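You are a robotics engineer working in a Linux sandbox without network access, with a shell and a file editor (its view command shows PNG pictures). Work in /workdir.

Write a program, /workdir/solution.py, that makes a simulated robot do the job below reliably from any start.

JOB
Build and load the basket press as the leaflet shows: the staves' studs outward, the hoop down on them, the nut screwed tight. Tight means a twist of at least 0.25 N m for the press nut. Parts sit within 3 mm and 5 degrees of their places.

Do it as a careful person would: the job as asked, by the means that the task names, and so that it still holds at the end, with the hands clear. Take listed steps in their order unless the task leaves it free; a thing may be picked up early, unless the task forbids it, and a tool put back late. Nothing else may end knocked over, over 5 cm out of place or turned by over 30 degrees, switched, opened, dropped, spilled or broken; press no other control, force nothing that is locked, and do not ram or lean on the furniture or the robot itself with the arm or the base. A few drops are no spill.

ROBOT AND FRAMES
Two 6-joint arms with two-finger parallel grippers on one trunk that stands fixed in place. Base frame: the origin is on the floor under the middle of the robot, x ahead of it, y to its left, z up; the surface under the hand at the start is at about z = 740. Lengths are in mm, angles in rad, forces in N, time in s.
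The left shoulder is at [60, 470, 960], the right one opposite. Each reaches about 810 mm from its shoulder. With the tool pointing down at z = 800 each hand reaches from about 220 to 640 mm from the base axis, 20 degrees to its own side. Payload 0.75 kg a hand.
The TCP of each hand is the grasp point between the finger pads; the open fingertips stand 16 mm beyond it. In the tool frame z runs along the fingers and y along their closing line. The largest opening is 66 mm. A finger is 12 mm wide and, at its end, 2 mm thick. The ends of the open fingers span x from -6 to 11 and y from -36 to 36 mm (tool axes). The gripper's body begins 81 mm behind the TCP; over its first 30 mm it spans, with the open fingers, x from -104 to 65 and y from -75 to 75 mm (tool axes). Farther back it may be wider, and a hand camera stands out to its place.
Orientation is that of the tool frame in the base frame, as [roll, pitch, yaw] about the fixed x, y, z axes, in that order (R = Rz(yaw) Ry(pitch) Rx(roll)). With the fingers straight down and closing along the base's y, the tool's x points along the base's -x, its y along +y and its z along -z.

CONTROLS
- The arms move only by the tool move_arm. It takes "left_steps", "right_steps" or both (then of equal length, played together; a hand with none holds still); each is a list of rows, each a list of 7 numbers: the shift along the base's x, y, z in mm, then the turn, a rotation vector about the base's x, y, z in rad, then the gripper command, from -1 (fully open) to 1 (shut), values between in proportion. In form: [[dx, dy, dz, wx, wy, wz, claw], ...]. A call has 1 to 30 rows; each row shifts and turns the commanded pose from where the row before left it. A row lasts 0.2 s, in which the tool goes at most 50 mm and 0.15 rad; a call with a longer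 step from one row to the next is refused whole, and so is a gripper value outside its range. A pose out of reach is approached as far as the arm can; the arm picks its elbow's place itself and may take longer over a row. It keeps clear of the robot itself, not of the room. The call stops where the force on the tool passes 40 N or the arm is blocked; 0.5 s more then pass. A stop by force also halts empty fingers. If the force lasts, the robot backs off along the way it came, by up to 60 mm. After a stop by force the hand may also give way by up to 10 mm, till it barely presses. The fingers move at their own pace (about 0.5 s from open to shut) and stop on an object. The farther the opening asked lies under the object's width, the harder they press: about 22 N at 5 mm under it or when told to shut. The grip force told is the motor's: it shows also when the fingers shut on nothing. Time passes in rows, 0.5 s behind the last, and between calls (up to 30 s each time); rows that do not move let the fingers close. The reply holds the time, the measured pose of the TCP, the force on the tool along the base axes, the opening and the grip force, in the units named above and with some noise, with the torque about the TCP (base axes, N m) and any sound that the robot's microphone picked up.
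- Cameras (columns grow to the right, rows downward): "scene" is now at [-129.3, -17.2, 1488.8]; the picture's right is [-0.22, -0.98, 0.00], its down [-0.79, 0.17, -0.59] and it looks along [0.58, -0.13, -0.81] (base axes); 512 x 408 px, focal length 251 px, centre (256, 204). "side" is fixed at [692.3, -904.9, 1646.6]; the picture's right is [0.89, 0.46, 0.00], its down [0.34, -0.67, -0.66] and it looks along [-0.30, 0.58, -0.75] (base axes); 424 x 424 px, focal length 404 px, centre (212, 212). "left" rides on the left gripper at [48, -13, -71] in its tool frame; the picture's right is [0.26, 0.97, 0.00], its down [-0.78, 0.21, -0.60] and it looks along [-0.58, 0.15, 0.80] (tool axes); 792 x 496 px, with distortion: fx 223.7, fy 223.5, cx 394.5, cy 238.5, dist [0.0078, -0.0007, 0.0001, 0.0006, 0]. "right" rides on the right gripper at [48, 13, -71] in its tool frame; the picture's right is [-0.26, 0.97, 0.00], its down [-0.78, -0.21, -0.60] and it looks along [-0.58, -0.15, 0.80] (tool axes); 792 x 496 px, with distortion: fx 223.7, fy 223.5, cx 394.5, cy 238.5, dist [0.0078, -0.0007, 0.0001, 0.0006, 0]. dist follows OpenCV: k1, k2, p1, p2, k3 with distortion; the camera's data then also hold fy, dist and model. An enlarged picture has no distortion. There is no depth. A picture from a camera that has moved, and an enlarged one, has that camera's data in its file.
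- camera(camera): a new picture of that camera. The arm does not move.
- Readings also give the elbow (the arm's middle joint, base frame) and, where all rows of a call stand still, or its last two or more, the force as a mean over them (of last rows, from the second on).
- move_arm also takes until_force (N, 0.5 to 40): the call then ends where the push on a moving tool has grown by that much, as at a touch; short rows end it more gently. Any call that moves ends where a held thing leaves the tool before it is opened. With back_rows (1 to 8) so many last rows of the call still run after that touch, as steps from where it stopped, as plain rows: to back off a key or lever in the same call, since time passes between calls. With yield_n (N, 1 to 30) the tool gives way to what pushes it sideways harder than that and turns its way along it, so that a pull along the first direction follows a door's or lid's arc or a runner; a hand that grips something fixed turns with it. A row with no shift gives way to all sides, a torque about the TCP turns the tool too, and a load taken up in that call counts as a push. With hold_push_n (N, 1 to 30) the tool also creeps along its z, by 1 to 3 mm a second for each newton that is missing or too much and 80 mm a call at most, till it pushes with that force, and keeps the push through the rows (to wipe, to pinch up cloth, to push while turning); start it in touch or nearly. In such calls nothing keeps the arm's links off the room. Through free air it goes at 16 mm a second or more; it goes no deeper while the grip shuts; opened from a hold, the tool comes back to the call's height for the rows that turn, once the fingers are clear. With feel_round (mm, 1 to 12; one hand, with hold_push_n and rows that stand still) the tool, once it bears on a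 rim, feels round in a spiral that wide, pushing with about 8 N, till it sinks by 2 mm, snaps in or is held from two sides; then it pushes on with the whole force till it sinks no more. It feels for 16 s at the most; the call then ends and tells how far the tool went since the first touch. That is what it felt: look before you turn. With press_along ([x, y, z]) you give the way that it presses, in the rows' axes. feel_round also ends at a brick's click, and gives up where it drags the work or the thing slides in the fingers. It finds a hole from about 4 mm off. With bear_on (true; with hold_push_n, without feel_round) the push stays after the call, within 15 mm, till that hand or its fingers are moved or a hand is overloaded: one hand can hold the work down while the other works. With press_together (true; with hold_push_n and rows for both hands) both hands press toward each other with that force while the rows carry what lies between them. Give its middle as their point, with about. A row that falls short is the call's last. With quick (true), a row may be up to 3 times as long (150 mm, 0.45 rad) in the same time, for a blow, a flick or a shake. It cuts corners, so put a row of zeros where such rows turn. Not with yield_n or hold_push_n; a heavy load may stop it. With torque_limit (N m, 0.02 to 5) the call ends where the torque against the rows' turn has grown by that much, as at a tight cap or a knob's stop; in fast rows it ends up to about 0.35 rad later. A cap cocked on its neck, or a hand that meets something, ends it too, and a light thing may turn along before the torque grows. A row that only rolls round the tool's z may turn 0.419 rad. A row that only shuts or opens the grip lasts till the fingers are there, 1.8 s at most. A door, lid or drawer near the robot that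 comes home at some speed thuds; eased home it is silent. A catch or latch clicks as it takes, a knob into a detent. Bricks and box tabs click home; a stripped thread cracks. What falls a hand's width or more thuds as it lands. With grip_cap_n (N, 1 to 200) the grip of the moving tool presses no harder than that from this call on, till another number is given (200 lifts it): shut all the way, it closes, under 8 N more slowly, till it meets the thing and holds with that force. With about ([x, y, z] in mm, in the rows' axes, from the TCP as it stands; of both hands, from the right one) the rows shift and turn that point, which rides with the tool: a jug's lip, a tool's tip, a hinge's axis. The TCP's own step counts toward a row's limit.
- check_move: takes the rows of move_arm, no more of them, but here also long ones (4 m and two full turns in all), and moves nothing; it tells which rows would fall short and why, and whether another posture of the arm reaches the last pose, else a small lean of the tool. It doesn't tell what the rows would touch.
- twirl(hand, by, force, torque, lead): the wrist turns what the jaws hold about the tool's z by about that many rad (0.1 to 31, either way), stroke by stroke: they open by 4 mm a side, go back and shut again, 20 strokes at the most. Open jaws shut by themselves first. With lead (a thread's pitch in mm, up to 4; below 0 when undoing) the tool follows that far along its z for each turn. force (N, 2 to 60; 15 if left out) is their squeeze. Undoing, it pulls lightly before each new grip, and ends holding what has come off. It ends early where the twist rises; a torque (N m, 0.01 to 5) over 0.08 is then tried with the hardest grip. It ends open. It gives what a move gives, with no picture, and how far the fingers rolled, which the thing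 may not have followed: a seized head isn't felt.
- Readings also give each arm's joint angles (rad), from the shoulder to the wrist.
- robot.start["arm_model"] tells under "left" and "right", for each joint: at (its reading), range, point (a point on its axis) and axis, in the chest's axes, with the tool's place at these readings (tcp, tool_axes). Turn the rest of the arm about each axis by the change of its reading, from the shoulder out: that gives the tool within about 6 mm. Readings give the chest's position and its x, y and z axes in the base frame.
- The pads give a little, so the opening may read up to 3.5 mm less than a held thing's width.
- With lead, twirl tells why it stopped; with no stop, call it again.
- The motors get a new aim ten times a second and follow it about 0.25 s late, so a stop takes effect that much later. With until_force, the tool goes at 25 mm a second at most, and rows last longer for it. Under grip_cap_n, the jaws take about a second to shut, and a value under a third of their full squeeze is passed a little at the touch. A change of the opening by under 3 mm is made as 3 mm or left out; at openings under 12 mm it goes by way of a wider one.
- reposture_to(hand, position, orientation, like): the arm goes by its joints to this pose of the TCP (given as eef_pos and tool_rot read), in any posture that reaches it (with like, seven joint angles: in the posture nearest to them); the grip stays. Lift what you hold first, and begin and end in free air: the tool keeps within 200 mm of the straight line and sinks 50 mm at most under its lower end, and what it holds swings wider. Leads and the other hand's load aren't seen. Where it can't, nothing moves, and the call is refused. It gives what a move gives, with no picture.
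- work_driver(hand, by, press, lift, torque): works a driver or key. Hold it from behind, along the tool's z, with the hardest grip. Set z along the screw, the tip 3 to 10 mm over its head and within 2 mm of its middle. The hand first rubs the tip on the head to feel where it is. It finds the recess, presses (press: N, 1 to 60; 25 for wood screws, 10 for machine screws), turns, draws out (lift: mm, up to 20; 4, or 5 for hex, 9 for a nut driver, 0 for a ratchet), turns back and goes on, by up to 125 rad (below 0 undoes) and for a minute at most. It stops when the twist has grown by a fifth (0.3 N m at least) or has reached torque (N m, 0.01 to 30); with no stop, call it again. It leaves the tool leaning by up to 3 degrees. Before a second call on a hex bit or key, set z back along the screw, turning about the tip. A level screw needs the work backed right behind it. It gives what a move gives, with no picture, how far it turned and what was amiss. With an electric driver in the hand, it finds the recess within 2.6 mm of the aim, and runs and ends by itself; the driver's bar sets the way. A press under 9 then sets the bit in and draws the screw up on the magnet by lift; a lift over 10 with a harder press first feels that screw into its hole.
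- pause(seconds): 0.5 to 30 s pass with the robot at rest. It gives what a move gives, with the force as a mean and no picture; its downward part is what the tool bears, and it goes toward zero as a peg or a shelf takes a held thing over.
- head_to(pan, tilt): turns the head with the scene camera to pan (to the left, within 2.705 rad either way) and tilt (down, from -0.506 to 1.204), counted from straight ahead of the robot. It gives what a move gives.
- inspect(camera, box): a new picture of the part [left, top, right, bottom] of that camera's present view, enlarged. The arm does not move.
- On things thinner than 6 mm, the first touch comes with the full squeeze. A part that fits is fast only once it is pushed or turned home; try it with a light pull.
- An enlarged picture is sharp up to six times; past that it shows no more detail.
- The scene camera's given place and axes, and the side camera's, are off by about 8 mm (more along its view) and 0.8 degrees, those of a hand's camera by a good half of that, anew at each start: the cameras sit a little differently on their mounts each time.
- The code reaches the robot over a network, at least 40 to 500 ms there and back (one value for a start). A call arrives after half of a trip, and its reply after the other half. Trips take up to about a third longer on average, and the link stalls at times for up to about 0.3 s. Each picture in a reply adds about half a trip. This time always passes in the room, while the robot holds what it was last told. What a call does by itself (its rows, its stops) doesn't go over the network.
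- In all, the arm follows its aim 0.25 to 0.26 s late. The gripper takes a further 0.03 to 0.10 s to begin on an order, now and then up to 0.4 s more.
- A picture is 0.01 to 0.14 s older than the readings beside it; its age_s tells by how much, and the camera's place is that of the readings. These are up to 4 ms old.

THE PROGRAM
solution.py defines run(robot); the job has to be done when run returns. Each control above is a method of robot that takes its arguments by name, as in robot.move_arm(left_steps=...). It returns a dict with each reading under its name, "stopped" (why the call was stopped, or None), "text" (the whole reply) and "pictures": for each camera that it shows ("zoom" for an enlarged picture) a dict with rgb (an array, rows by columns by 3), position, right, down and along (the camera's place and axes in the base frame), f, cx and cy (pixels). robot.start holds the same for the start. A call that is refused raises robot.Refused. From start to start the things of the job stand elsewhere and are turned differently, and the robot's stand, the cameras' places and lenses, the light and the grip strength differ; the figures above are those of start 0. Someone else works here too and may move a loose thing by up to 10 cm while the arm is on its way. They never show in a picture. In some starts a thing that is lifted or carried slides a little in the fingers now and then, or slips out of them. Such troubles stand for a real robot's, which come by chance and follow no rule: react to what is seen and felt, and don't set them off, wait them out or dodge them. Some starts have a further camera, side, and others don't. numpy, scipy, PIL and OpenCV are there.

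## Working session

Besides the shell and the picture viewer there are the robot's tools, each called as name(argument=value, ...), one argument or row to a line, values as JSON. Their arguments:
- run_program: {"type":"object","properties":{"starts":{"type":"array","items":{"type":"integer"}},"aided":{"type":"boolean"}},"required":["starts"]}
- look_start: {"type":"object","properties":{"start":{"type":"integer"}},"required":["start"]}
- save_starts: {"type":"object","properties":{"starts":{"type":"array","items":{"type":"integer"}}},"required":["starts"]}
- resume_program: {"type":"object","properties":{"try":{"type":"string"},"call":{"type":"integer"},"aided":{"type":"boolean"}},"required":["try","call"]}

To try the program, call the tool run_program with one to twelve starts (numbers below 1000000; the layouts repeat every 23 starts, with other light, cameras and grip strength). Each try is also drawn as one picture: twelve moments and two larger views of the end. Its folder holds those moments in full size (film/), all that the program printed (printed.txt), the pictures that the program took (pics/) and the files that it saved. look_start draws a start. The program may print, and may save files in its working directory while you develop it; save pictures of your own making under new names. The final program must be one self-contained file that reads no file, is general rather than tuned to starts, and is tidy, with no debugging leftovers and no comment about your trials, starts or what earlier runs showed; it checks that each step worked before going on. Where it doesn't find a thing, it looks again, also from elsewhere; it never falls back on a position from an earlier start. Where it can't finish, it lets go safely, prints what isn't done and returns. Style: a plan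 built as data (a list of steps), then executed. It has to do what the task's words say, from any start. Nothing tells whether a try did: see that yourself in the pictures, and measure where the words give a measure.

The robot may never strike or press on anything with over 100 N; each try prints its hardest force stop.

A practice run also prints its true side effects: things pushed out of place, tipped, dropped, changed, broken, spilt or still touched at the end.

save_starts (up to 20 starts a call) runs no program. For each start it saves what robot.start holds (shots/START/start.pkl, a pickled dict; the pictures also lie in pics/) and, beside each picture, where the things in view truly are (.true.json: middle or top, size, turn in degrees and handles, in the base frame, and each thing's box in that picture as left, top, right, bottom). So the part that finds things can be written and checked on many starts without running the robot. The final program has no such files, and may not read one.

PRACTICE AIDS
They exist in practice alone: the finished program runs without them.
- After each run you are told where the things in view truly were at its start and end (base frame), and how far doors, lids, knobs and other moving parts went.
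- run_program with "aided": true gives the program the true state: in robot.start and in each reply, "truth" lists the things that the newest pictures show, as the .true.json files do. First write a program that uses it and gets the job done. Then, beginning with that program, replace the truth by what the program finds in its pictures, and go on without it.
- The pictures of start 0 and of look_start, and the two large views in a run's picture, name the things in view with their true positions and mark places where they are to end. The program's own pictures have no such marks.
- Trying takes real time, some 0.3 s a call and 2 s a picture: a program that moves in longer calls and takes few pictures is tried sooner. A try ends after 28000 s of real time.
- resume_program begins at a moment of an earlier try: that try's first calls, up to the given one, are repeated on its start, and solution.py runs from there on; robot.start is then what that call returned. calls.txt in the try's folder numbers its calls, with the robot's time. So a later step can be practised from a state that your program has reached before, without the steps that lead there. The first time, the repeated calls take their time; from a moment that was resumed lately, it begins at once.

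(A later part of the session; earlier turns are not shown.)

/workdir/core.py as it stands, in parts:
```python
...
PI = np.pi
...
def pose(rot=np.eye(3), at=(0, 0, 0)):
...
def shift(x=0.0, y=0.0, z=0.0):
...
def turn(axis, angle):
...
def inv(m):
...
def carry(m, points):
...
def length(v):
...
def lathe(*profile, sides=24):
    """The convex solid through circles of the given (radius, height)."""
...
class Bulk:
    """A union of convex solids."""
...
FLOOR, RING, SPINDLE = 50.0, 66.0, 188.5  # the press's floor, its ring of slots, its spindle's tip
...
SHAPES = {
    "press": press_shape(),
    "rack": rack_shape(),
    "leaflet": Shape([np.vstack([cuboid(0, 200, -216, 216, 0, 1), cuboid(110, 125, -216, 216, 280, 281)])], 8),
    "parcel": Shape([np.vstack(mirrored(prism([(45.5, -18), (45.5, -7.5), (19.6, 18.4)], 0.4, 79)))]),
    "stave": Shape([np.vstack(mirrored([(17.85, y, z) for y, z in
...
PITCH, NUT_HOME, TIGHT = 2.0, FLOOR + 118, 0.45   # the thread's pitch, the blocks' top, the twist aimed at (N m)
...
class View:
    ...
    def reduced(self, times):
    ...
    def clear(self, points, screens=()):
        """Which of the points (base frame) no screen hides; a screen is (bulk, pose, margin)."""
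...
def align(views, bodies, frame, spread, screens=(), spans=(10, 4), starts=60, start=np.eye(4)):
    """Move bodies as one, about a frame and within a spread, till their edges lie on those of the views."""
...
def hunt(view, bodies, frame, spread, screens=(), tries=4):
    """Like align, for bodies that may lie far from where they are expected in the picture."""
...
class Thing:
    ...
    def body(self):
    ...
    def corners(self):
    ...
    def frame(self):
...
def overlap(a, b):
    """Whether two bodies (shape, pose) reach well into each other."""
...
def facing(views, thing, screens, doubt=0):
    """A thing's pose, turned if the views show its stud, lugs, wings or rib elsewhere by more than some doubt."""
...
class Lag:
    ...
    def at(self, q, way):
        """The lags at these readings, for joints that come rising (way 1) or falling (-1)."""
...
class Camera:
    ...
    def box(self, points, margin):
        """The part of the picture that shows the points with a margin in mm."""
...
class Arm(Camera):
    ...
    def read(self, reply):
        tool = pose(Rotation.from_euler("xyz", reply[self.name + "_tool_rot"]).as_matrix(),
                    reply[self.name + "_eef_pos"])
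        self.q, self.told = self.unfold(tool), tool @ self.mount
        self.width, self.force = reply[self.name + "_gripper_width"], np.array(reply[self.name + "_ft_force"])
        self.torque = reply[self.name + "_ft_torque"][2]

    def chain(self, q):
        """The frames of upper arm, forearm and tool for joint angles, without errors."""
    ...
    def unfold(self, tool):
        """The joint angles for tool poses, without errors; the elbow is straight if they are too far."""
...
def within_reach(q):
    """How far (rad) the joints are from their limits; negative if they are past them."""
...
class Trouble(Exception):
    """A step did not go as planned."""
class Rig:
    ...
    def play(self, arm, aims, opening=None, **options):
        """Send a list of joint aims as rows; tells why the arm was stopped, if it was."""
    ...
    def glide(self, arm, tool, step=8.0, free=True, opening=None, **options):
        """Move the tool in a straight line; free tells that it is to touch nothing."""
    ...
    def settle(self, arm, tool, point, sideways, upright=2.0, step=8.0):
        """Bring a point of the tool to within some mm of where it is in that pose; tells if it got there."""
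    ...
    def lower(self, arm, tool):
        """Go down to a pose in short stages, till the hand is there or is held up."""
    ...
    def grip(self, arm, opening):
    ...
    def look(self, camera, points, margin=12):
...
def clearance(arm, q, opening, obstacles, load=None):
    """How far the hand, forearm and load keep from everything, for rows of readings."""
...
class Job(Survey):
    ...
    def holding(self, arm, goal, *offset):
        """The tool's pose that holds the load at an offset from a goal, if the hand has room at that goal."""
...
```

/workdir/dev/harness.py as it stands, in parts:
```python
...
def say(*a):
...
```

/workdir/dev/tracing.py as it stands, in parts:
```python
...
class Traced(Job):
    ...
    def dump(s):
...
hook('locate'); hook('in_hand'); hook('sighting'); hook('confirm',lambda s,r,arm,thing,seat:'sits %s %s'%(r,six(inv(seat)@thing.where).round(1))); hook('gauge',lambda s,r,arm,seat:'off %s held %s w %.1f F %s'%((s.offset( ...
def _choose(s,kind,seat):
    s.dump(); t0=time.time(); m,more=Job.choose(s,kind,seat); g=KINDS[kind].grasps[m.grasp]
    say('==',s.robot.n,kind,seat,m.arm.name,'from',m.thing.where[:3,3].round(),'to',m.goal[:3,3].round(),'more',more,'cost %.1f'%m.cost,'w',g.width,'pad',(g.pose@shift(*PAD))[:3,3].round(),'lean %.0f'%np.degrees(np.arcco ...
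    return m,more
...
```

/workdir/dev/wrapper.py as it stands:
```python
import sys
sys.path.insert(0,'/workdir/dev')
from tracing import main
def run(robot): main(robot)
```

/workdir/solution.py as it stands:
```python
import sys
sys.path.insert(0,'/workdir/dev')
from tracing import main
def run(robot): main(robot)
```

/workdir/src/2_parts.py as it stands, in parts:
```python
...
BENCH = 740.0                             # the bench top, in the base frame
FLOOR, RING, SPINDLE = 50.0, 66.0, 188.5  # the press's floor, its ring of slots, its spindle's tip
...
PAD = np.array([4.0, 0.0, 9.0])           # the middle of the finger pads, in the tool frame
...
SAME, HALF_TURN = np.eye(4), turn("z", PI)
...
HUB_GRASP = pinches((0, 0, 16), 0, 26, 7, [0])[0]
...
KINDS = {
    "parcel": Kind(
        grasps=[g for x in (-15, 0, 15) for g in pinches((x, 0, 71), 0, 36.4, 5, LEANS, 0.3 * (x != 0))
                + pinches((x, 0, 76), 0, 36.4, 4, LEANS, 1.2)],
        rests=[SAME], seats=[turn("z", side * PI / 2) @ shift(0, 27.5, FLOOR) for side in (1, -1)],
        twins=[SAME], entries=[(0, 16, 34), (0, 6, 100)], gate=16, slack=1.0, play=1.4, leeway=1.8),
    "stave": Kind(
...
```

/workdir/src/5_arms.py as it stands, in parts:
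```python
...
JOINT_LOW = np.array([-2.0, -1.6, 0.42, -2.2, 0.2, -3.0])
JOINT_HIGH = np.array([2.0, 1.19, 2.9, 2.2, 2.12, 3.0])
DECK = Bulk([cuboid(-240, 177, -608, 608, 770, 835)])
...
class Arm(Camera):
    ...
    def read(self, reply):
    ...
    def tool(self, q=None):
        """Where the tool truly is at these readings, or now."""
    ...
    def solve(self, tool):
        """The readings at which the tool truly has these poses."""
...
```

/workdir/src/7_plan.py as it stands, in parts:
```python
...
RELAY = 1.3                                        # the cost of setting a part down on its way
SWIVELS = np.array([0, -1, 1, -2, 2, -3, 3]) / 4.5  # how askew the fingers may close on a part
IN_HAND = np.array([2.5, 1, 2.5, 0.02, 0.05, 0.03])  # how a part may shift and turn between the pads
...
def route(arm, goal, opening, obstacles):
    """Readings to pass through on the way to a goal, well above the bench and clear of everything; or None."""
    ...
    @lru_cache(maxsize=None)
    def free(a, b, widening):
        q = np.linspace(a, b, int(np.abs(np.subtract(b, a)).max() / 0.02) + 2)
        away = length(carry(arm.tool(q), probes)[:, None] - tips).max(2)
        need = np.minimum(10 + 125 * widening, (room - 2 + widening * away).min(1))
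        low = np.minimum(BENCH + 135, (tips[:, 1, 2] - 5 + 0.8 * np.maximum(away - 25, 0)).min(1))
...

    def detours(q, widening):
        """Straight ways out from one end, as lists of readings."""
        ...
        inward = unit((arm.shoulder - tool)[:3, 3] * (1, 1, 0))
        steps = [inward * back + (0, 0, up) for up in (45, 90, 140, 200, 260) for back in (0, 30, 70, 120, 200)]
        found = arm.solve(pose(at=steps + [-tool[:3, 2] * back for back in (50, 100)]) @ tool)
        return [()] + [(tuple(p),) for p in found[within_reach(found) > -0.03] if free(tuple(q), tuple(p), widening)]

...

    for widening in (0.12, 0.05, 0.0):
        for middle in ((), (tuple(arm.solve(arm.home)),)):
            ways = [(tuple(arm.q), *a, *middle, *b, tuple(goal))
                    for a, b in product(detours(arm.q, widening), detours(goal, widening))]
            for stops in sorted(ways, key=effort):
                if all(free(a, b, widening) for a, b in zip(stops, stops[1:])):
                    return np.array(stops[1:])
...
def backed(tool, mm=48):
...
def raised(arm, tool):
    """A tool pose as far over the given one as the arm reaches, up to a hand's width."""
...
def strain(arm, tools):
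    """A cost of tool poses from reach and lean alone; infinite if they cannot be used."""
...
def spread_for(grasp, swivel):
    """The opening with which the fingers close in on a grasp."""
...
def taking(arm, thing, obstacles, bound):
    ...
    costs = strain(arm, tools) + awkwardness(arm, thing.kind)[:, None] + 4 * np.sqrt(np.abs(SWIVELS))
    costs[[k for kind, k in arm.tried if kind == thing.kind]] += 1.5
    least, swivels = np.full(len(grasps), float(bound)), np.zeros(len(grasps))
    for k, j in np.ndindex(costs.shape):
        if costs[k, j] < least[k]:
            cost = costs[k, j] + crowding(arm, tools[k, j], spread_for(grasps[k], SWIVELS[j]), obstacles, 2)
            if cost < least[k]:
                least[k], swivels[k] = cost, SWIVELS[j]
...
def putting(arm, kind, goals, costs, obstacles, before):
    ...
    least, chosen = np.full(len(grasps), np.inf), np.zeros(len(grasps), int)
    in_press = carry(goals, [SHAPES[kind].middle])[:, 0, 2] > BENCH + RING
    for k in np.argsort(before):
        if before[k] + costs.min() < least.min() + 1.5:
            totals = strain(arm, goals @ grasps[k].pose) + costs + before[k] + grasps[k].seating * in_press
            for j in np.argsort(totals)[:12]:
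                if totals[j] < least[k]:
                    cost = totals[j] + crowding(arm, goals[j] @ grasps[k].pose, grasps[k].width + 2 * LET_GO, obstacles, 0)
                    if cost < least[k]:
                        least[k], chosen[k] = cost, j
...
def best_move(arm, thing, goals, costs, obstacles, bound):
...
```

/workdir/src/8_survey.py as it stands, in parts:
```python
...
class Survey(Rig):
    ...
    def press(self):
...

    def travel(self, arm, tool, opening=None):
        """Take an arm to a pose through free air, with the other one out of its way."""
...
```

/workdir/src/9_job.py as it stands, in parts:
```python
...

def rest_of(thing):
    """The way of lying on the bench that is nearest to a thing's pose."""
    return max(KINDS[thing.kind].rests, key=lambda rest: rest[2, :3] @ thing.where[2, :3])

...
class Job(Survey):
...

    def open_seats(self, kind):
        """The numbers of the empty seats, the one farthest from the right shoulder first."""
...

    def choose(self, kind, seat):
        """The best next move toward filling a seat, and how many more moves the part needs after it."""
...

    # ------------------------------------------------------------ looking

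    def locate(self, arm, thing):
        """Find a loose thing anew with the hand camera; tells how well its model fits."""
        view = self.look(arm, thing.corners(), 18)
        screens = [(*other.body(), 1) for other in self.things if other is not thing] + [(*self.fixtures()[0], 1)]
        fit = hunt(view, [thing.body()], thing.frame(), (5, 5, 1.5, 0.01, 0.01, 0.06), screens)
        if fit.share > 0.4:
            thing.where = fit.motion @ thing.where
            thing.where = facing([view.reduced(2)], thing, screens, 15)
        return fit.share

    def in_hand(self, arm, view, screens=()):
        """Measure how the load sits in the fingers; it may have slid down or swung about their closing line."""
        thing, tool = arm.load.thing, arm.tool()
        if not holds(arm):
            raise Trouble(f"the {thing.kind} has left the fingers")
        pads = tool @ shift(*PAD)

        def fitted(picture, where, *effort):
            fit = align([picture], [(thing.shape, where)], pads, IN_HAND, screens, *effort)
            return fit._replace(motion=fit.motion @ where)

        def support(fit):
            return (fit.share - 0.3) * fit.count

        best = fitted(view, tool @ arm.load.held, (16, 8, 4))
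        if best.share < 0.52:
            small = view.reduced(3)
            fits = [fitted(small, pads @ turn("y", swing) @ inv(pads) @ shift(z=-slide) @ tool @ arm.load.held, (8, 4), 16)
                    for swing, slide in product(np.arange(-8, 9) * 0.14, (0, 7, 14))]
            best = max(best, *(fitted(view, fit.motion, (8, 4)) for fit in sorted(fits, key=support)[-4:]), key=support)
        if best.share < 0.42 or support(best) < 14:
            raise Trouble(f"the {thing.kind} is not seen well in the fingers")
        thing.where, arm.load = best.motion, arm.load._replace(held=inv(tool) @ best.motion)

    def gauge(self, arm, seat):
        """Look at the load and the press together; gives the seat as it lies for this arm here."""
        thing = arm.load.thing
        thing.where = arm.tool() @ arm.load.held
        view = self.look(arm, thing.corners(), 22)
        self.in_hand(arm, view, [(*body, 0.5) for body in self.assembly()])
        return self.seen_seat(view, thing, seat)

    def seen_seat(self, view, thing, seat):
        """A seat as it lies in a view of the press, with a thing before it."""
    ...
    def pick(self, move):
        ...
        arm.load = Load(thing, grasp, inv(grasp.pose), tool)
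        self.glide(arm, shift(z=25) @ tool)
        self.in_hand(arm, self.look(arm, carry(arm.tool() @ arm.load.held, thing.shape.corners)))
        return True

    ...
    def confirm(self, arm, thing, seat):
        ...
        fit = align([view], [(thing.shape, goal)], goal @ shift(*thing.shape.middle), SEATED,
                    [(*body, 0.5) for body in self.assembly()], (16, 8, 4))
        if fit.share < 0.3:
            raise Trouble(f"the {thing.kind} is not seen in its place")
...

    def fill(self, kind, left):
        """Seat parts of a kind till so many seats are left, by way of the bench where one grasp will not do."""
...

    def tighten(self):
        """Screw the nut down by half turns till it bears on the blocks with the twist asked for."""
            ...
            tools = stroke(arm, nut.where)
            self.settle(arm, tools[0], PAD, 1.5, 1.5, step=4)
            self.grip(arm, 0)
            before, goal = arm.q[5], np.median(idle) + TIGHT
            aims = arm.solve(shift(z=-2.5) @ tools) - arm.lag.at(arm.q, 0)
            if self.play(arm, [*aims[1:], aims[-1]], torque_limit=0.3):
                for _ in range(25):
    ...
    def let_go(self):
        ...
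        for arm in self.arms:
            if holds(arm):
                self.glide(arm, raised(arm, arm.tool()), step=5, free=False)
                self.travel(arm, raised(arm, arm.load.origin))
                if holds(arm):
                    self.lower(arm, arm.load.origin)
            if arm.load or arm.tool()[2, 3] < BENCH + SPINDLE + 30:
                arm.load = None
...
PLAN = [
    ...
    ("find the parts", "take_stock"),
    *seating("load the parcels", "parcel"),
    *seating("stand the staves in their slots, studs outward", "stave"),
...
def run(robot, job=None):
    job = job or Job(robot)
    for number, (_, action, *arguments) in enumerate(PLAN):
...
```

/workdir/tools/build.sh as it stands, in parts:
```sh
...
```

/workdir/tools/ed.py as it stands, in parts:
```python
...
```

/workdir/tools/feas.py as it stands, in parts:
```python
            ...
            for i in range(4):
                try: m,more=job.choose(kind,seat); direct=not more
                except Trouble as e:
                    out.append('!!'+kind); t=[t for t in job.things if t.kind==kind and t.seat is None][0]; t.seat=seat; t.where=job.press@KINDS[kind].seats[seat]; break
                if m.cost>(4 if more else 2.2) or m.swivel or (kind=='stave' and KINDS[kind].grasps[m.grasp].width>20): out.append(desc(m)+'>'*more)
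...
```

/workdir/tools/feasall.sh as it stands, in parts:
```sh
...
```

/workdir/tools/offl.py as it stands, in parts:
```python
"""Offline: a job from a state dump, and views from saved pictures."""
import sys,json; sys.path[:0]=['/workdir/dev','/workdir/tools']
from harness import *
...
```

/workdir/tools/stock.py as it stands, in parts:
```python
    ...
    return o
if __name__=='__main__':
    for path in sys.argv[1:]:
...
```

```bash
cd /workdir; cat > /tmp/e.py <<'E'
import sys; sys.path.insert(0,'/workdir/tools')
from ed import *
sub('5_arms.py','[2.0, 1.19, 2.9,','[2.0, 1.205, 2.9,')
# routes
sub('7_plan.py','''    def free(a, b, widening):''','''    def free(a, b, margin, widening):''',
 'np.minimum(10 + 125 * widening, (room','np.minimum(margin, (room',
 '''    def detours(q, widening):''','''    def detours(q, *care):''',
 '''for back in (0, 30, 70, 120, 200)]
''','''for back in (0, 30, 70, 120, 200)]
        steps += [carry(turn("z", k * PI / 2), 25 * inward) + (0, 0, 70) for k in (1, 2, 3)]
''',
 'if free(tuple(q), tuple(p), widening)]','if free(tuple(q), tuple(p), *care)]',
 'for widening in (0.12, 0.05, 0.0):','for care in ((25, 0.12), (16, 0.05), (10, 0), (4, 0), (0, 0)):',
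 'product(detours(arm.q, widening), detours(goal, widening))','product(detours(arm.q, *care), detours(goal, *care))',
 'free(a, b, widening) for a, b','free(a, b, *care) for a, b',
 '''    costs[[k for kind, k in arm.tried if kind == thing.kind]] += 1.5
''','''    costs[[k for kind, k in arm.tried if kind == thing.kind]] += 1.5
    hemmed = thing.corners()[:, 2].min() > BENCH + 30
    costs[:, 1:] += np.inf if hemmed else 0
''',
 'spread_for(grasps[k], SWIVELS[j]), obstacles, 2)','spread_for(grasps[k], SWIVELS[j]), obstacles,\n                                          -1 if hemmed else 2)')
sub('8_survey.py','''    def travel(self''','''    def screens(self, thing):
        """All that may hide a thing."""
        return [(*body, 0.5) for body in self.assembly(thing)] + [
            (*other.body(), 1.5) for other in self.things if other.seat is None and other is not thing]

    def travel(self''')
between('9_job.py','    def choose(self','    # ------------------------------------------------------------ looking','''    def choose(self, loose, seat, relays=(0, 1, 2)):
        """The best next move of one of some like parts toward a seat, and how many more it needs after that."""
        best, bound = (None, 0), np.inf
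        goals = {thing: (self.seat_poses(thing.kind, seat), np.zeros(len(KINDS[thing.kind].twins))) for thing in loose}
        for more, thing in product(range(3), loose):
            obstacles, tired = self.obstacles(thing), 1.5 * thing.moves * more
            if bound < (RELAY + 0.5 + 3 * (more > 1)) * more + tired or not len(goals[thing][0]):
                continue
            if more:
                rest = SAME if more == 1 else rest_of(thing)
                found = [resting_places(arm, thing.kind, rest, *goals[thing], obstacles, self.bench) for arm in self.arms]
                goals[thing] = [np.concatenate(column) for column in zip(*found)]
            places, costs = goals[thing]
            for arm in self.arms if len(places) and more in relays else ():
                move = best_move(arm, thing, places, costs + tired, obstacles, bound)
                if move:
                    best, bound = (move, more), move.cost
        return best

    def shut_off(self, thing):
        """Whether the finished basket would make a thing much harder to take than it is now."""
        now, later = (min(taking(arm, thing, obstacles, 20)[0].min() for arm in self.arms)
                      for obstacles in (self.obstacles(thing), self.obstacles(*self.things) + [(BASKET, self.press)]))
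        return later > now + 2

''')
sub('9_job.py','''    def open_seats(self''','''    def seat_poses(self, kind, seat):
        return self.press @ KINDS[kind].seats[seat] @ KINDS[kind].twins

    def open_seats(self''',
'''

def rest_of''','''BASKET = Bulk([lathe((78, FLOOR), (78, 168), sides=12)])


def rest_of''')
between('9_job.py','    def locate(self','    def seen_seat','''    def locate(self, arm, thing):
        """Find a loose thing anew with the hand camera; tells how well its model fits."""
        view, screens = self.look(arm, thing.corners(), 18), self.screens(thing)
        fit = hunt(view, [thing.body()], thing.frame(), (5, 5, 1.5, 0.01, 0.01, 0.06), screens)
        if fit.share > 0.4:
            thing.where = fit.motion @ thing.where
            thing.where = facing([view.reduced(2)], thing, screens, 15)
        return fit.share

    def in_hand(self, arm, margin=12):
        """Measure how the load sits in the fingers, where it may slide and swing; gives the view if it shows that."""
        thing, grasp, held, _ = arm.load
        if not holds(arm):
            raise Trouble(f"the {thing.kind} has left the fingers")
        thing.where = arm.tool() @ held
        view, screens, pads = self.look(arm, thing.corners(), margin), self.screens(thing), arm.tool() @ shift(*PAD)
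        between = inv(grasp.pose @ shift(*PAD))

        def fitted(picture, where, *effort):
            slip = inv(pads) @ where @ inv(between)
            flat = pads @ shift(slip[0, 3], 0, slip[2, 3]) @ turn("y", np.arctan2(slip[0, 2], slip[0, 0])) @ between
            fit = align([picture], [(thing.shape, flat)], pads, IN_HAND, screens, *effort, start=where @ inv(flat))
            return fit._replace(motion=fit.motion @ flat)

        def support(fit):
            return (fit.share - 0.25) * fit.count

        best = fitted(view, thing.where, (16, 8, 4))
        if best.share < 0.52:
            small = view.reduced(3)
            fits = [fitted(small, pads @ turn("y", swing) @ inv(pads) @ shift(z=-slide) @ thing.where, (8, 4), 16)
                    for swing, slide in product(np.arange(-8, 9) * 0.14, (0, 7, 14))]
            other = max((fitted(view, fit.motion, (8, 4)) for fit in sorted(fits, key=support)[-4:]), key=support)
            best = other if other.share > 0.45 and support(other) > 1.25 * support(best) else best
        if best.share < 0.36 or support(best) < 16:
            return None
        thing.where, arm.load = best.motion, arm.load._replace(held=inv(arm.tool()) @ best.motion)
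        return view

    def watch(self, arm, margin=12):
        """Like in_hand, where the load has to be seen."""
        view = self.in_hand(arm, margin)
        if not view:
            raise Trouble(f"the {arm.load.thing.kind} is not seen well in the fingers")
        return view

    def gauge(self, arm, seat):
        """Look at the load and the press together; gives the seat as it lies for this arm here."""
        return self.seen_seat(self.watch(arm, 22), arm.load.thing, seat)

''')
sub('9_job.py','''        self.glide(arm, shift(z=25) @ tool)
        self.in_hand(arm, self.look(arm, carry(arm.tool() @ arm.load.held, thing.shape.corners)))
''','''        self.glide(arm, shift(z=25) @ tool)
        self.in_hand(arm)
''','''        self.in_hand(arm, self.look(arm, carry(arm.tool() @ arm.load.held, thing.shape.corners)))
''','''        self.watch(arm)
''','''SEATED,
                    [(*body, 0.5) for body in self.assembly()], (16, 8, 4))''','''SEATED,
                    self.screens(thing), (16, 8, 4))''')
between('9_job.py','    def fill(self','    def tighten','''    def carry_out(self, move, seat=None):
        """Take a part to the bench, or to the seat with that number."""
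        if self.pick(move):
            if seat is None:
                self.set_down(move.arm, move.goal)
            else:
                self.approach(move.arm, move.goal)
                self.insert(move.arm, move.goal)
                self.release(move.arm)
                move.thing.seat = seat if self.confirm(move.arm, move.thing, move.goal) else None
            move.thing.moves += 1
            move.arm.tried.clear()

    def fetch(self):
        """Bring within easy reach what stands far behind the press."""
        for thing in self.things * 2:
            move, _ = self.choose([thing] * self.shut_off(thing), 0, (1, 2))
            if move:
                self.carry_out(move)

    def fill(self, kind, left):
        """Seat parts of a kind till so many seats are left, by way of the bench where one grasp will not do."""
        for _ in range(10):
            seats = self.open_seats(kind)
            if len(seats) <= left:
                return
            loose = [thing for thing in self.things if thing.kind == kind and thing.seat is None]
            astray = [thing for thing in loose if overlap(thing.body(), (thing.shape, self.seat_poses(kind, seats[0])[0]))]
            move, more = self.choose(astray or loose, seats[0])
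            if not move:
                raise Trouble(f"no {kind} can be reached")
            self.carry_out(move, None if more else seats[0])
        raise Trouble(f"a {kind} does not get to its place")

''')
sub('9_job.py','''            self.settle(arm, tools[0], PAD, 1.5, 1.5, step=4)
            self.grip(arm, 0)
''','''            self.travel(arm, backed(tools[0], 30), opening)
            self.settle(arm, tools[0], PAD, 1.5, 1.5, step=4)
            self.grip(arm, 0)
            if abs(arm.width - HUB_GRASP.width) > 4:
                raise Trouble("the fingers have missed the nut's hub")
''','''            if holds(arm):
                self.glide(arm, raised(arm, arm.tool()), step=5, free=False)
                self.travel(arm, raised(arm, arm.load.origin))
                if holds(arm):
                    self.lower(arm, arm.load.origin)
''','''            if holds(arm) and length((arm.tool() - arm.load.origin)[:2, 3]) > 12:
                self.glide(arm, raised(arm, arm.tool()), step=5, free=False)
                self.travel(arm, raised(arm, arm.load.origin))
            if holds(arm):
                self.lower(arm, arm.load.origin)
''','''    *seating("load the parcels"''','''    ("fetch the parts from behind the press", "fetch"),
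    *seating("load the parcels"''')
sub('2_parts.py','gate=16, slack=1.0, play=1.4, leeway=1.8','gate=16, slack=1.0, play=1.2, leeway=2.1')
E
python3 /tmp/e.py && tools/build.sh && python3 - <<'E'
s=open('/workdir/dev/tracing.py').read()
s=s.replace("""def _choose(s,kind,seat):
    s.dump(); t0=time.time(); m,more=Job.choose(s,kind,seat); g=KINDS[kind].grasps[m.grasp]
""","""def _choose(s,loose,seat,*a):
    if not loose: return None,0
    s.dump(); t0=time.time(); m,more=Job.choose(s,loose,seat,*a); kind=loose[0].kind
    if not m: return m,more
    g=KINDS[kind].grasps[m.grasp]
""")
s+='''
def _play(s,arm,aims,*a,**k):
    r=Job.play(s,arm,aims,*a,**k)
    if sys._getframe(1).f_code.co_name=='tighten': say('      twist',s.robot.n,'q6 %.3f aim %.3f T %.2f'%(arm.q[5],arm.aim[5],arm.torque),'z %.1f'%arm.tool()[2,3],'F',arm.force)
    return r
Traced.play=_play
'''
open('/workdir/dev/tracing.py','w').write(s)
s=open('/workdir/tools/feas.py').read()
s=s.replace("""    out=[]
""","""    out=[]
    rng=np.random.default_rng(s+int(os.environ.get('SEED',0)))
    for a in job.arms: a.error=rng.normal(size=len(a.spread))*a.spread*0.8
    for t in job.things:
        if job.shut_off(t):
            m,_=job.choose([t],0,(1,2)); out.append('F:'+(desc(m) if m else '!!'))
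            if m: t.where=m.goal; t.moves+=1
""").replace("""                try: m,more=job.choose(kind,seat); direct=not more
                except Trouble as e:
""","""                m,more=job.choose([t for t in job.things if t.kind==kind and t.seat is None],seat); direct=not more
                if not m:
""")
open('/workdir/tools/feas.py','w').write(s)
E
cat > /tmp/t.py <<'E'
import sys; sys.path[:0]=['/workdir/tools']
from offl import *
job=state('runs/023_start52',512)
arm=job.right; obs=job.obstacles(arm.load.thing)
seat=job.press@KINDS['hoop'].seats[0]; t0=time.time()
print(route(arm,arm.solve(seat@shift(0,0,52)@inv(arm.load.held)),arm.width,obs),time.time()-t0)
job=state('runs/023_start58',99); t0=time.time()
for t in job.things:
    if job.shut_off(t):
        m,more=job.choose([t],0,(1,2)); print(t.kind,t.where[:3,3],m and (m.cost,m.arm.name,m.swivel,m.goal[:3,3]),more)
print(time.time()-t0)
E
python3 /tmp/t.py
```

```text
[[ 0.09  0.55  1.49 -0.01  1.11  1.39]
 [-0.24 -0.48  1.83 -0.02  1.79 -0.28]
 [ 0.83  0.6   0.96 -0.02  1.6  -0.78]
 [ 0.83  0.75  0.84 -0.02  1.57 -0.78]] 0.4238877296447754
stave [664.48 -13.53 740.35] (np.float64(8.663233151785228), 'right', np.float64(0.6666666666666666), array([ 420., -480.,  740.])) 1
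7.681733131408691
```

```bash
cd /workdir; cp dev/wrapper.py solution.py; (nice -n 19 tools/feasall.sh > /tmp/feas.out 2>&1 &)
```

```text
(no output)
```

run_program(
  starts=[71,72,81,83],
)

```text
start 71: the program crashed; ended at 220 s after 98 calls; force stops 0; side effects: none; picture: runs/026_start71/film.png
truly, at the start (base frame, mm): oak stave middle [526.0, -136.0, 792.0], turned -91.0 degrees; oak stave middle [277.0, -167.0, 792.0], turned -70.0 degrees; oak stave middle [291.0, -299.0, 792.0], turned 4.0 degrees; oak stave middle [580.0, -49.0, 792.0], turned -110.0 degrees; oak stave middle [698.0, 111.0, 792.0], turned 126.0 degrees; oak stave middle [598.0, -263.0, 792.0], turned -117.0 degrees; oak stave middle [463.0, 213.0, 792.0], turned -68.0 degrees; oak stave middle [320.0, -135.0, 792.0], turned 103.0 degrees; iron hoop middle [530.0, -430.0, 748.0], turned 88.0 degrees; pomace parcel middle [338.0, -25.0, 780.0], turned -84.0 degrees; half board middle [300.0, -379.0, 753.0], turned -103.0 degrees; press block middle [532.0, -581.0, 753.0], turned 88.0 degrees; pomace parcel middle [310.0, 216.0, 780.0], turned -96.0 degrees; half board middle [394.0, -552.0, 753.0], turned -108.0 degrees; press block middle [454.0, -714.0, 753.0], turned -121.0 degrees; press nut middle [260.0, 55.0, 756.0], turned -123.0 degrees
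truly, at the end (base frame, mm): oak stave middle [526.0, -136.0, 792.0], turned -91.0 degrees; oak stave middle [277.0, -167.0, 792.0], turned -70.0 degrees; oak stave middle [291.0, -299.0, 792.0], turned 4.0 degrees; oak stave middle [580.0, -49.0, 792.0], turned -110.0 degrees; oak stave middle [698.0, 111.0, 792.0], turned 126.0 degrees; oak stave middle [598.0, -263.0, 792.0], turned -117.0 degrees; oak stave middle [463.0, 213.0, 792.0], turned -68.0 degrees; oak stave middle [320.0, -135.0, 792.0], turned 103.0 degrees; iron hoop middle [530.0, -430.0, 748.0], turned 88.0 degrees; pomace parcel middle [338.0, -25.0, 780.0], turned -84.0 degrees; half board middle [300.0, -379.0, 753.0], turned -103.0 degrees; press block middle [532.0, -581.0, 753.0], turned 88.0 degrees; pomace parcel middle [310.0, 216.0, 780.0], turned -96.0 degrees; half board middle [394.0, -552.0, 753.0], turned -108.0 degrees; press block middle [454.0, -714.0, 753.0], turned -121.0 degrees; press nut middle [260.0, 55.0, 756.0], turned -123.0 degrees
Traceback (most recent call last):
  File "solution.py", line 4, in run
    def run(robot): main(robot)
                    ~~~~^^^^^^^
  File "/workdir/dev/tracing.py", line 137, in main
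    try: core.run(robot,job)
         ~~~~~~~~^^^^^^^^^^^
  File "/workdir/core.py", line 1720, in run
    if not job.attempt(action, arguments):
           ~~~~~~~~~~~^^^^^^^^^^^^^^^^^^^
  File "/workdir/dev/tracing.py", line 125, in _attempt
    return Job.attempt(s,action,arguments)
           ~~~~~~~~~~~^^^^^^^^^^^^^^^^^^^^
  File "/workdir/core.py", line 1682, in attempt
    getattr(self, action)(*arguments)
    ~~~~~~~~~~~~~~~~~~~~~^^^^^^^^^^^^
  File "/workdir/core.py", line 1605, in fetch
    move, _ = self.choose([thing] * self.shut_off(thing), 0, (1, 2))
                          ~~~~~~~~^~~~~~~~~~~~~~~~~~~~~~
TypeError: can't multiply sequence by non-int of type 'numpy.bool'

start 72: the program crashed; ended at 234 s after 92 calls; force stops 0; side effects: none; picture: runs/026_start72/film.png
truly, at the start (base frame, mm): oak stave middle [636.0, -87.0, 792.0], turned -159.0 degrees; oak stave middle [552.0, -137.0, 792.0], turned -20.0 degrees; oak stave middle [718.0, 104.0, 792.0], turned -14.0 degrees; oak stave middle [619.0, -295.0, 792.0], turned 135.0 degrees; oak stave middle [593.0, -183.0, 792.0], turned -168.0 degrees; oak stave middle [607.0, 16.0, 792.0], turned 102.0 degrees; oak stave middle [372.0, 128.0, 792.0], turned 5.0 degrees; oak stave middle [361.0, -287.0, 792.0], turned -100.0 degrees; iron hoop middle [585.0, -495.0, 748.0], turned -83.0 degrees; pomace parcel middle [338.0, 46.0, 780.0], turned -137.0 degrees; half board middle [389.0, -430.0, 753.0], turned -8.0 degrees; press block middle [397.0, -719.0, 753.0], turned 83.0 degrees; pomace parcel middle [419.0, 215.0, 780.0], turned -57.0 degrees; half board middle [409.0, -570.0, 753.0], turned 153.0 degrees; press block middle [506.0, -718.0, 753.0], turned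 39.0 degrees; press nut middle [377.0, -117.0, 756.0], turned -89.0 degrees
truly, at the end (base frame, mm): oak stave middle [636.0, -87.0, 792.0], turned -159.0 degrees; oak stave middle [552.0, -137.0, 792.0], turned -20.0 degrees; oak stave middle [718.0, 104.0, 792.0], turned -14.0 degrees; oak stave middle [619.0, -295.0, 792.0], turned 135.0 degrees; oak stave middle [593.0, -183.0, 792.0], turned -168.0 degrees; oak stave middle [607.0, 16.0, 792.0], turned 102.0 degrees; oak stave middle [372.0, 128.0, 792.0], turned 5.0 degrees; oak stave middle [361.0, -287.0, 792.0], turned -100.0 degrees; iron hoop middle [585.0, -495.0, 748.0], turned -83.0 degrees; pomace parcel middle [338.0, 46.0, 780.0], turned -137.0 degrees; half board middle [389.0, -430.0, 753.0], turned -8.0 degrees; press block middle [397.0, -719.0, 753.0], turned 83.0 degrees; pomace parcel middle [419.0, 215.0, 780.0], turned -57.0 degrees; half board middle [409.0, -570.0, 753.0], turned 153.0 degrees; press block middle [506.0, -718.0, 753.0], turned 39.0 degrees; press nut middle [377.0, -117.0, 756.0], turned -89.0 degrees
Traceback (most recent call last):
  File "solution.py", line 4, in run
    def run(robot): main(robot)
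                    ~~~~^^^^^^^
  File "/workdir/dev/tracing.py", line 137, in main
    try: core.run(robot,job)
         ~~~~~~~~^^^^^^^^^^^
  File "/workdir/core.py", line 1720, in run
    if not job.attempt(action, arguments):
           ~~~~~~~~~~~^^^^^^^^^^^^^^^^^^^
  File "/workdir/dev/tracing.py", line 125, in _attempt
    return Job.attempt(s,action,arguments)
           ~~~~~~~~~~~^^^^^^^^^^^^^^^^^^^^
  File "/workdir/core.py", line 1682, in attempt
    getattr(self, action)(*arguments)
    ~~~~~~~~~~~~~~~~~~~~~^^^^^^^^^^^^
  File "/workdir/core.py", line 1605, in fetch
    move, _ = self.choose([thing] * self.shut_off(thing), 0, (1, 2))
                          ~~~~~~~~^~~~~~~~~~~~~~~~~~~~~~
TypeError: can't multiply sequence by non-int of type 'numpy.bool'

start 81: the program crashed; ended at 242 s after 99 calls; force stops 0; side effects: none; picture: runs/026_start81/film.png
truly, at the start (base frame, mm): oak stave middle [450.0, 383.0, 792.0], turned -115.0 degrees; oak stave middle [638.0, 216.0, 792.0], turned -8.0 degrees; oak stave middle [357.0, 153.0, 792.0], turned -162.0 degrees; oak stave middle [569.0, -197.0, 792.0], turned -84.0 degrees; oak stave middle [584.0, 71.0, 792.0], turned -53.0 degrees; oak stave middle [662.0, -8.0, 792.0], turned 3.0 degrees; oak stave middle [433.0, 252.0, 792.0], turned 64.0 degrees; oak stave middle [629.0, 411.0, 792.0], turned -33.0 degrees; iron hoop middle [701.0, -367.0, 748.0], turned 121.0 degrees; pomace parcel middle [332.0, 29.0, 780.0], turned -161.0 degrees; half board middle [503.0, -304.0, 753.0], turned -41.0 degrees; press block middle [346.0, -293.0, 753.0], turned -163.0 degrees; pomace parcel middle [334.0, 277.0, 780.0], turned -118.0 degrees; half board middle [487.0, -544.0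, 753.0], turned 37.0 degrees; press block middle [354.0, -407.0, 753.0], turned 56.0 degrees; press nut middle [376.0, -151.0, 756.0], turned 74.0 degrees
truly, at the end (base frame, mm): oak stave middle [450.0, 383.0, 792.0], turned -115.0 degrees; oak stave middle [638.0, 216.0, 792.0], turned -8.0 degrees; oak stave middle [357.0, 153.0, 792.0], turned -162.0 degrees; oak stave middle [569.0, -197.0, 792.0], turned -84.0 degrees; oak stave middle [584.0, 71.0, 792.0], turned -53.0 degrees; oak stave middle [662.0, -8.0, 792.0], turned 3.0 degrees; oak stave middle [433.0, 252.0, 792.0], turned 64.0 degrees; oak stave middle [629.0, 411.0, 792.0], turned -33.0 degrees; iron hoop middle [701.0, -367.0, 748.0], turned 121.0 degrees; pomace parcel middle [332.0, 29.0, 780.0], turned -161.0 degrees; half board middle [503.0, -304.0, 753.0], turned -41.0 degrees; press block middle [346.0, -293.0, 753.0], turned -163.0 degrees; pomace parcel middle [334.0, 277.0, 780.0], turned -118.0 degrees; half board middle [487.0, -544.0, 753.0], turned 37.0 degrees; press block middle [354.0, -407.0, 753.0], turned 56.0 degrees; press nut middle [376.0, -151.0, 756.0], turned 74.0 degrees
Traceback (most recent call last):
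  File "solution.py", line 4, in run
    def run(robot): main(robot)
                    ~~~~^^^^^^^
  File "/workdir/dev/tracing.py", line 137, in main
    try: core.run(robot,job)
         ~~~~~~~~^^^^^^^^^^^
  File "/workdir/core.py", line 1720, in run
    if not job.attempt(action, arguments):
           ~~~~~~~~~~~^^^^^^^^^^^^^^^^^^^
  File "/workdir/dev/tracing.py", line 125, in _attempt
    return Job.attempt(s,action,arguments)
           ~~~~~~~~~~~^^^^^^^^^^^^^^^^^^^^
  File "/workdir/core.py", line 1682, in attempt
    getattr(self, action)(*arguments)
    ~~~~~~~~~~~~~~~~~~~~~^^^^^^^^^^^^
  File "/workdir/core.py", line 1605, in fetch
    move, _ = self.choose([thing] * self.shut_off(thing), 0, (1, 2))
                          ~~~~~~~~^~~~~~~~~~~~~~~~~~~~~~
TypeError: can't multiply sequence by non-int of type 'numpy.bool'

start 83: the program crashed; ended at 223 s after 98 calls; force stops 0; side effects: none; picture: runs/026_start83/film.png
truly, at the start (base frame, mm): oak stave middle [616.0, 197.0, 792.0], turned 12.0 degrees; oak stave middle [629.0, 247.0, 792.0], turned 21.0 degrees; oak stave middle [247.0, -109.0, 792.0], turned 78.0 degrees; oak stave middle [529.0, -275.0, 792.0], turned 136.0 degrees; oak stave middle [381.0, 233.0, 792.0], turned -72.0 degrees; oak stave middle [554.0, -3.0, 792.0], turned -110.0 degrees; oak stave middle [313.0, -132.0, 792.0], turned -6.0 degrees; oak stave middle [375.0, 323.0, 792.0], turned 2.0 degrees; iron hoop middle [501.0, -445.0, 748.0], turned -89.0 degrees; pomace parcel middle [645.0, 81.0, 780.0], turned 72.0 degrees; half board middle [368.0, -308.0, 753.0], turned -89.0 degrees; press block middle [515.0, -602.0, 753.0], turned -158.0 degrees; pomace parcel middle [319.0, 126.0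, 780.0], turned -96.0 degrees; half board middle [274.0, -437.0, 753.0], turned -98.0 degrees; press block middle [277.0, -622.0, 753.0], turned -96.0 degrees; press nut middle [277.0, -308.0, 756.0], turned 132.0 degrees
truly, at the end (base frame, mm): oak stave middle [616.0, 197.0, 792.0], turned 12.0 degrees; oak stave middle [629.0, 247.0, 792.0], turned 21.0 degrees; oak stave middle [247.0, -109.0, 792.0], turned 78.0 degrees; oak stave middle [529.0, -275.0, 792.0], turned 136.0 degrees; oak stave middle [381.0, 233.0, 792.0], turned -72.0 degrees; oak stave middle [554.0, -3.0, 792.0], turned -110.0 degrees; oak stave middle [313.0, -132.0, 792.0], turned -6.0 degrees; oak stave middle [375.0, 323.0, 792.0], turned 2.0 degrees; iron hoop middle [501.0, -445.0, 748.0], turned -89.0 degrees; pomace parcel middle [645.0, 81.0, 780.0], turned 72.0 degrees; half board middle [368.0, -308.0, 753.0], turned -89.0 degrees; press block middle [515.0, -602.0, 753.0], turned -158.0 degrees; pomace parcel middle [319.0, 126.0, 780.0], turned -96.0 degrees; half board middle [274.0, -437.0, 753.0], turned -98.0 degrees; press block middle [277.0, -622.0, 753.0], turned -96.0 degrees; press nut middle [277.0, -308.0, 756.0], turned 132.0 degrees
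Traceback (most recent call last):
  File "solution.py", line 4, in run
    def run(robot): main(robot)
                    ~~~~^^^^^^^
  File "/workdir/dev/tracing.py", line 137, in main
    try: core.run(robot,job)
         ~~~~~~~~^^^^^^^^^^^
  File "/workdir/core.py", line 1720, in run
    if not job.attempt(action, arguments):
           ~~~~~~~~~~~^^^^^^^^^^^^^^^^^^^
  File "/workdir/dev/tracing.py", line 125, in _attempt
    return Job.attempt(s,action,arguments)
           ~~~~~~~~~~~^^^^^^^^^^^^^^^^^^^^
  File "/workdir/core.py", line 1682, in attempt
    getattr(self, action)(*arguments)
    ~~~~~~~~~~~~~~~~~~~~~^^^^^^^^^^^^
  File "/workdir/core.py", line 1605, in fetch
    move, _ = self.choose([thing] * self.shut_off(thing), 0, (1, 2))
                          ~~~~~~~~^~~~~~~~~~~~~~~~~~~~~~
TypeError: can't multiply sequence by non-int of type 'numpy.bool'
```

```bash
cd /workdir; python3 - <<'E'
import sys; sys.path.insert(0,'/workdir/tools')
from ed import *
sub('9_job.py','''            move, _ = self.choose([thing] * self.shut_off(thing), 0, (1, 2))
''','''            move, _ = self.choose([thing] if self.shut_off(thing) else [], 0, (1, 2))
''')
E
tools/build.sh
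cat > tools/smoke.py <<'E'
"""Run the job from a state dump on an ideal robot with grey pictures; fits are forced to succeed."""
import sys; sys.path[:0]=['/workdir/tools']
from offl import *
from scipy.spatial.transform import Rotation
class Fake:
    class Refused(Exception): pass
    def __init__(s,job): s.job=job; s.cmd={a.name:a.chain(a.aim)[2] for a in job.arms}; s.n=0
    def reply(s):
        r={'stopped':None}
        for a in s.job.arms:
            q=a.unfold(s.cmd[a.name]); T=a.chain(q+a.lag.at(q,0))[2]; fr=sys._getframe(3).f_code.co_name
            w=a.opening if a.opening>0 else a.load.grasp.width if a.load else s.next
            r.update({a.name+'_tool_rot':Rotation.from_matrix(T[:3,:3]).as_euler('xyz'),a.name+'_eef_pos':T[:3,3],a.name+'_gripper_width':w,a.name+'_ft_force':[0,0,0],a.name+'_ft_torque':[0,0,s.torque]})
        return r
    next=26; torque=0
    def move_arm(s,**k):
        s.n+=1
        for n in('left','right'):
            R=np.array(k.get(n+'_steps',np.zeros((0,7)))); assert len(R)<=30
            for r in R:
                assert length(r[:3])<=50 and length(r[3:6])<=.15 and abs(r[6])<=1,r
                T=s.cmd[n].copy(); T[:3,3]+=r[:3]; T[:3,:3]=Rotation.from_rotvec(r[3:6]).as_matrix()@T[:3,:3]; s.cmd[n]=T
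        r=s.reply()
        if 'torque_limit' in k and [t for t in s.job.things if t.kind=='nut'][0].where[2,3]<BENCH+NUT_HOME+8: r['stopped']='torque'; s.torque=1
        return r
    def inspect(s,camera,box):
        s.n+=1; c=getattr(s.job,camera); z=c.size[0]/(box[2]-box[0]); T=c.told
        return {'pictures':{'zoom':dict(rgb=np.full((*c.size[::-1],3),100,np.uint8),f=c.f*z,cx=(c.centre[0]-box[0])*z,cy=(c.centre[1]-box[1])*z,right=T[:3,0],down=T[:3,1],along=T[:3,2],position=T[:3,3])}}
def forced(name):
    f=getattr(core,name)
    def g(*a,**k):
        fit=f(*a,**k); return fit._replace(motion=np.eye(4),share=.8,count=150)
    setattr(core,name,g)
if __name__=='__main__':
    forced('align'); forced('hunt'); core.facing=lambda v,t,*a:t.where
    job=state(sys.argv[1],int(sys.argv[2])); job.robot=Fake(job); t0=time.time()
    job.take_stock=lambda:None
    pick=job.pick
    def p(m): job.robot.next=KINDS[m.thing.kind].grasps[m.grasp].width; r=pick(m); job.robot.next=26; return r
    job.pick=p
    core.PLAN[:]=core.PLAN[3:]
    core.run(None,job); print(job.robot.n,'calls %.0fs'%(time.time()-t0))
E
sed -i 's/^    job = job or Job(robot)/    job = job or Job(robot)/' src/9_job.py; OMP_NUM_THREADS=1 python3 tools/smoke.py runs/026_start81 99 2>&1 | tail; cat /tmp/feas.out
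```

```text
Trouble: the stave cannot be brought to its place
Trouble: the board cannot be brought to its place
Trouble: the board cannot be brought to its place
Trouble: the nut has seized above the blocks
Trouble: the nut has seized above the blocks
Trouble: the nut has seized above the blocks
Trouble: the nut has seized above the blocks
The press is built and the nut is tight.
662 calls 66s
```

```bash
cd /workdir; cat > /tmp/t.py <<'E'
import sys; sys.path[:0]=['/workdir/tools']
from smoke import *
forced('align'); forced('hunt'); core.facing=lambda v,t,*a:t.where
job=state(sys.argv[1],int(sys.argv[2])); job.robot=Fake(job)
job.take_stock=lambda:None
pick=job.pick
def p(m): job.robot.next=KINDS[m.thing.kind].grasps[m.grasp].width; r=pick(m); job.robot.next=26; return r
job.pick=p
ap=job.approach
def a(arm,seat):
    try: ap(arm,seat)
    except Trouble:
        thing=arm.load.thing; obs=job.obstacles(thing); print(thing.kind,arm.name,thing.where[:3,3],seat[:3,3],arm.q,'now',clearance(arm,arm.q[None],arm.width,obs,arm.load),six(arm.load.grasp.pose@arm.load.held))
        for e in KINDS[thing.kind].entries:
            q=arm.solve(job.holding(arm,seat,*e)); print('  ',e,q,within_reach(q).round(2),clearance(arm,q[None],arm.width,obs,arm.load),clearance(arm,q[None],arm.width,obs))
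        raise
job.approach=a
core.PLAN[:]=core.PLAN[3:-1]
core.run(None,job)
E
OMP_NUM_THREADS=1 python3 /tmp/t.py runs/026_start81 99; cat /tmp/f1 /tmp/f2
```

```text
stave left [644.46 211.42 766.21] [443.2  -96.34 790.  ] [-0.49  0.79  1.08  0.33  0.81 -0.5 ] now [26.15] [-0. -0. -0.  0. -0. -0.]
   (0, 18, 36) [-1.06  1.14  0.2   0.22  1.31 -0.29] -0.22 [18.8] [23.78]
   (0, 0, 40) [-1.03  1.04  0.39  0.21  1.22 -0.27] -0.03 [5.78] [18.94]
   (0, 0, 120) [-1.03  1.01  0.2   0.2   1.44 -0.24] -0.22 [8.42] [40.]
Trouble: the stave cannot be brought to its place
board right [ 487.86 -554.35  764.  ] [509.22 -56.39 870.  ] [-0.28  0.67  1.5   0.2   1.18  0.57] now [23.79] [-0. -0. -0.  0.  0. -0.]
   (0, 14, 42) [ 0.8   1.    0.35 -0.16  1.6  -2.37] -0.07 [9.79] [17.96]
   (0, 0, 75) [ 0.82  0.98  0.28 -0.16  1.69 -2.37] -0.14 [16.5] [29.57]
Trouble: the board cannot be brought to its place
board right [ 488.01 -554.69  790.15] [509.22 -56.39 870.  ] [-0.27  0.6   1.53  0.2   1.22 -2.55] now [40.] [-0. -0.  0. -0. -0. -0.]
   (0, 14, 42) [ 0.79  1.08  0.2  -0.16  1.67  0.75] -0.22 [6.17] [14.7]
   (0, 0, 75) [ 0.81  1.02  0.2  -0.16  1.73  0.76] -0.22 [14.75] [27.44]
Trouble: the board cannot be brought to its place
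The press is built and the nut is tight.
0 [ 384. -198.] 423 53s paR36/30/30:3.0
1 [ 368. -200.] 410 43s paR36/15/15:2.8 stR10/45/45:2.4
2 [ 413. -262.] 410 36s paR36/30/30:2.2 stL10/60/60:5.2>
3 [ 462. -240.] 463 80s F:stR10/15/15:2.5 stL10/45/45:4.8> stL10/60/60:5.0>
4 [ 381. -129.] 468 28s F:stR10/0/0:2.1 F:stR10/15/15:2.2 F:paR36/0/0:5.3 stL10/52/52:3.1
5 [432. -51.] 560 45s paL36/15/15:2.9 stL10/45/45:4.1> stL10/45/45:4.4>
6 [ 436. -154.] 491 44s stR10/45/45:4.1~-0.22 stL36/30/30:5.3> stR36/12/12:10.7>> stR36/48/42:7.6>
12 [484. -42.] 602 38s F:stL10/52/52:9.0~-0.67 hoR6/30/30:3.6~0.22
13 [ 421. -210.] 445 44s 
14 [ 438. -150.] 495 45s paL36/45/45:8.0~0.67>
15 [ 463. -208.] 481 84s F:stR10/30/30:2.6 paR36/30/30:3.6~-0.22 stR10/52/52:7.3~0.67
16 [ 479. -150.] 527 32s stL10/52/52:3.1
17 [ 439. -242.] 443 45s F:stR10/0/0:2.5 F:nuR26/15/15:3.0 stL36/15/15:5.3>
18 [ 442. -176.] 482 32s F:stR10/15/15:2.7 F:stR10/45/45:3.5 stR10/45/45:3.0 stL36/45/45:5.7>
19 [ 436. -198.] 464 55s F:stR10/15/15:2.2 paR36/30/30:3.5~0.22
```

```bash
cd /workdir; pkill -f tools/feas.py; python3 - <<'E'
import sys; sys.path.insert(0,'/workdir/tools')
from ed import *
sub('7_plan.py','''            totals = strain(arm, goals @ grasps[k].pose) + costs + before[k] + grasps[k].seating * in_press
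''','''            totals = strain(arm, goals @ grasps[k].pose) + costs + before[k]
            if in_press:
                entries = goals[:, None] @ pose(at=KINDS[kind].entries) @ grasps[k].pose
                totals += np.where(within_reach(arm.solve(entries)).max(1) > 0.02, grasps[k].seating, np.inf)
''','in_press = carry(goals, [SHAPES[kind].middle])[:, 0, 2] > BENCH + RING','in_press = carry(goals[0], SHAPES[kind].middle)[2] > BENCH + RING')
sub('9_job.py','for thing in self.things * 2:','for thing in 2 * [thing for thing in self.things if thing.kind != "parcel"]:')
E
tools/build.sh; sed -i 's/        if job.shut_off(t):/        if t.kind!="parcel" and job.shut_off(t):/' tools/feas.py;  OMP_NUM_THREADS=1 python3 tools/smoke.py runs/026_start81 99 2>&1 | tail -8
```

```text
Trouble: the nut has seized above the blocks
Trouble: the nut has seized above the blocks
Trouble: the nut has seized above the blocks
Trouble: the nut has seized above the blocks
The press is built and the nut is tight.
616 calls 56s
```

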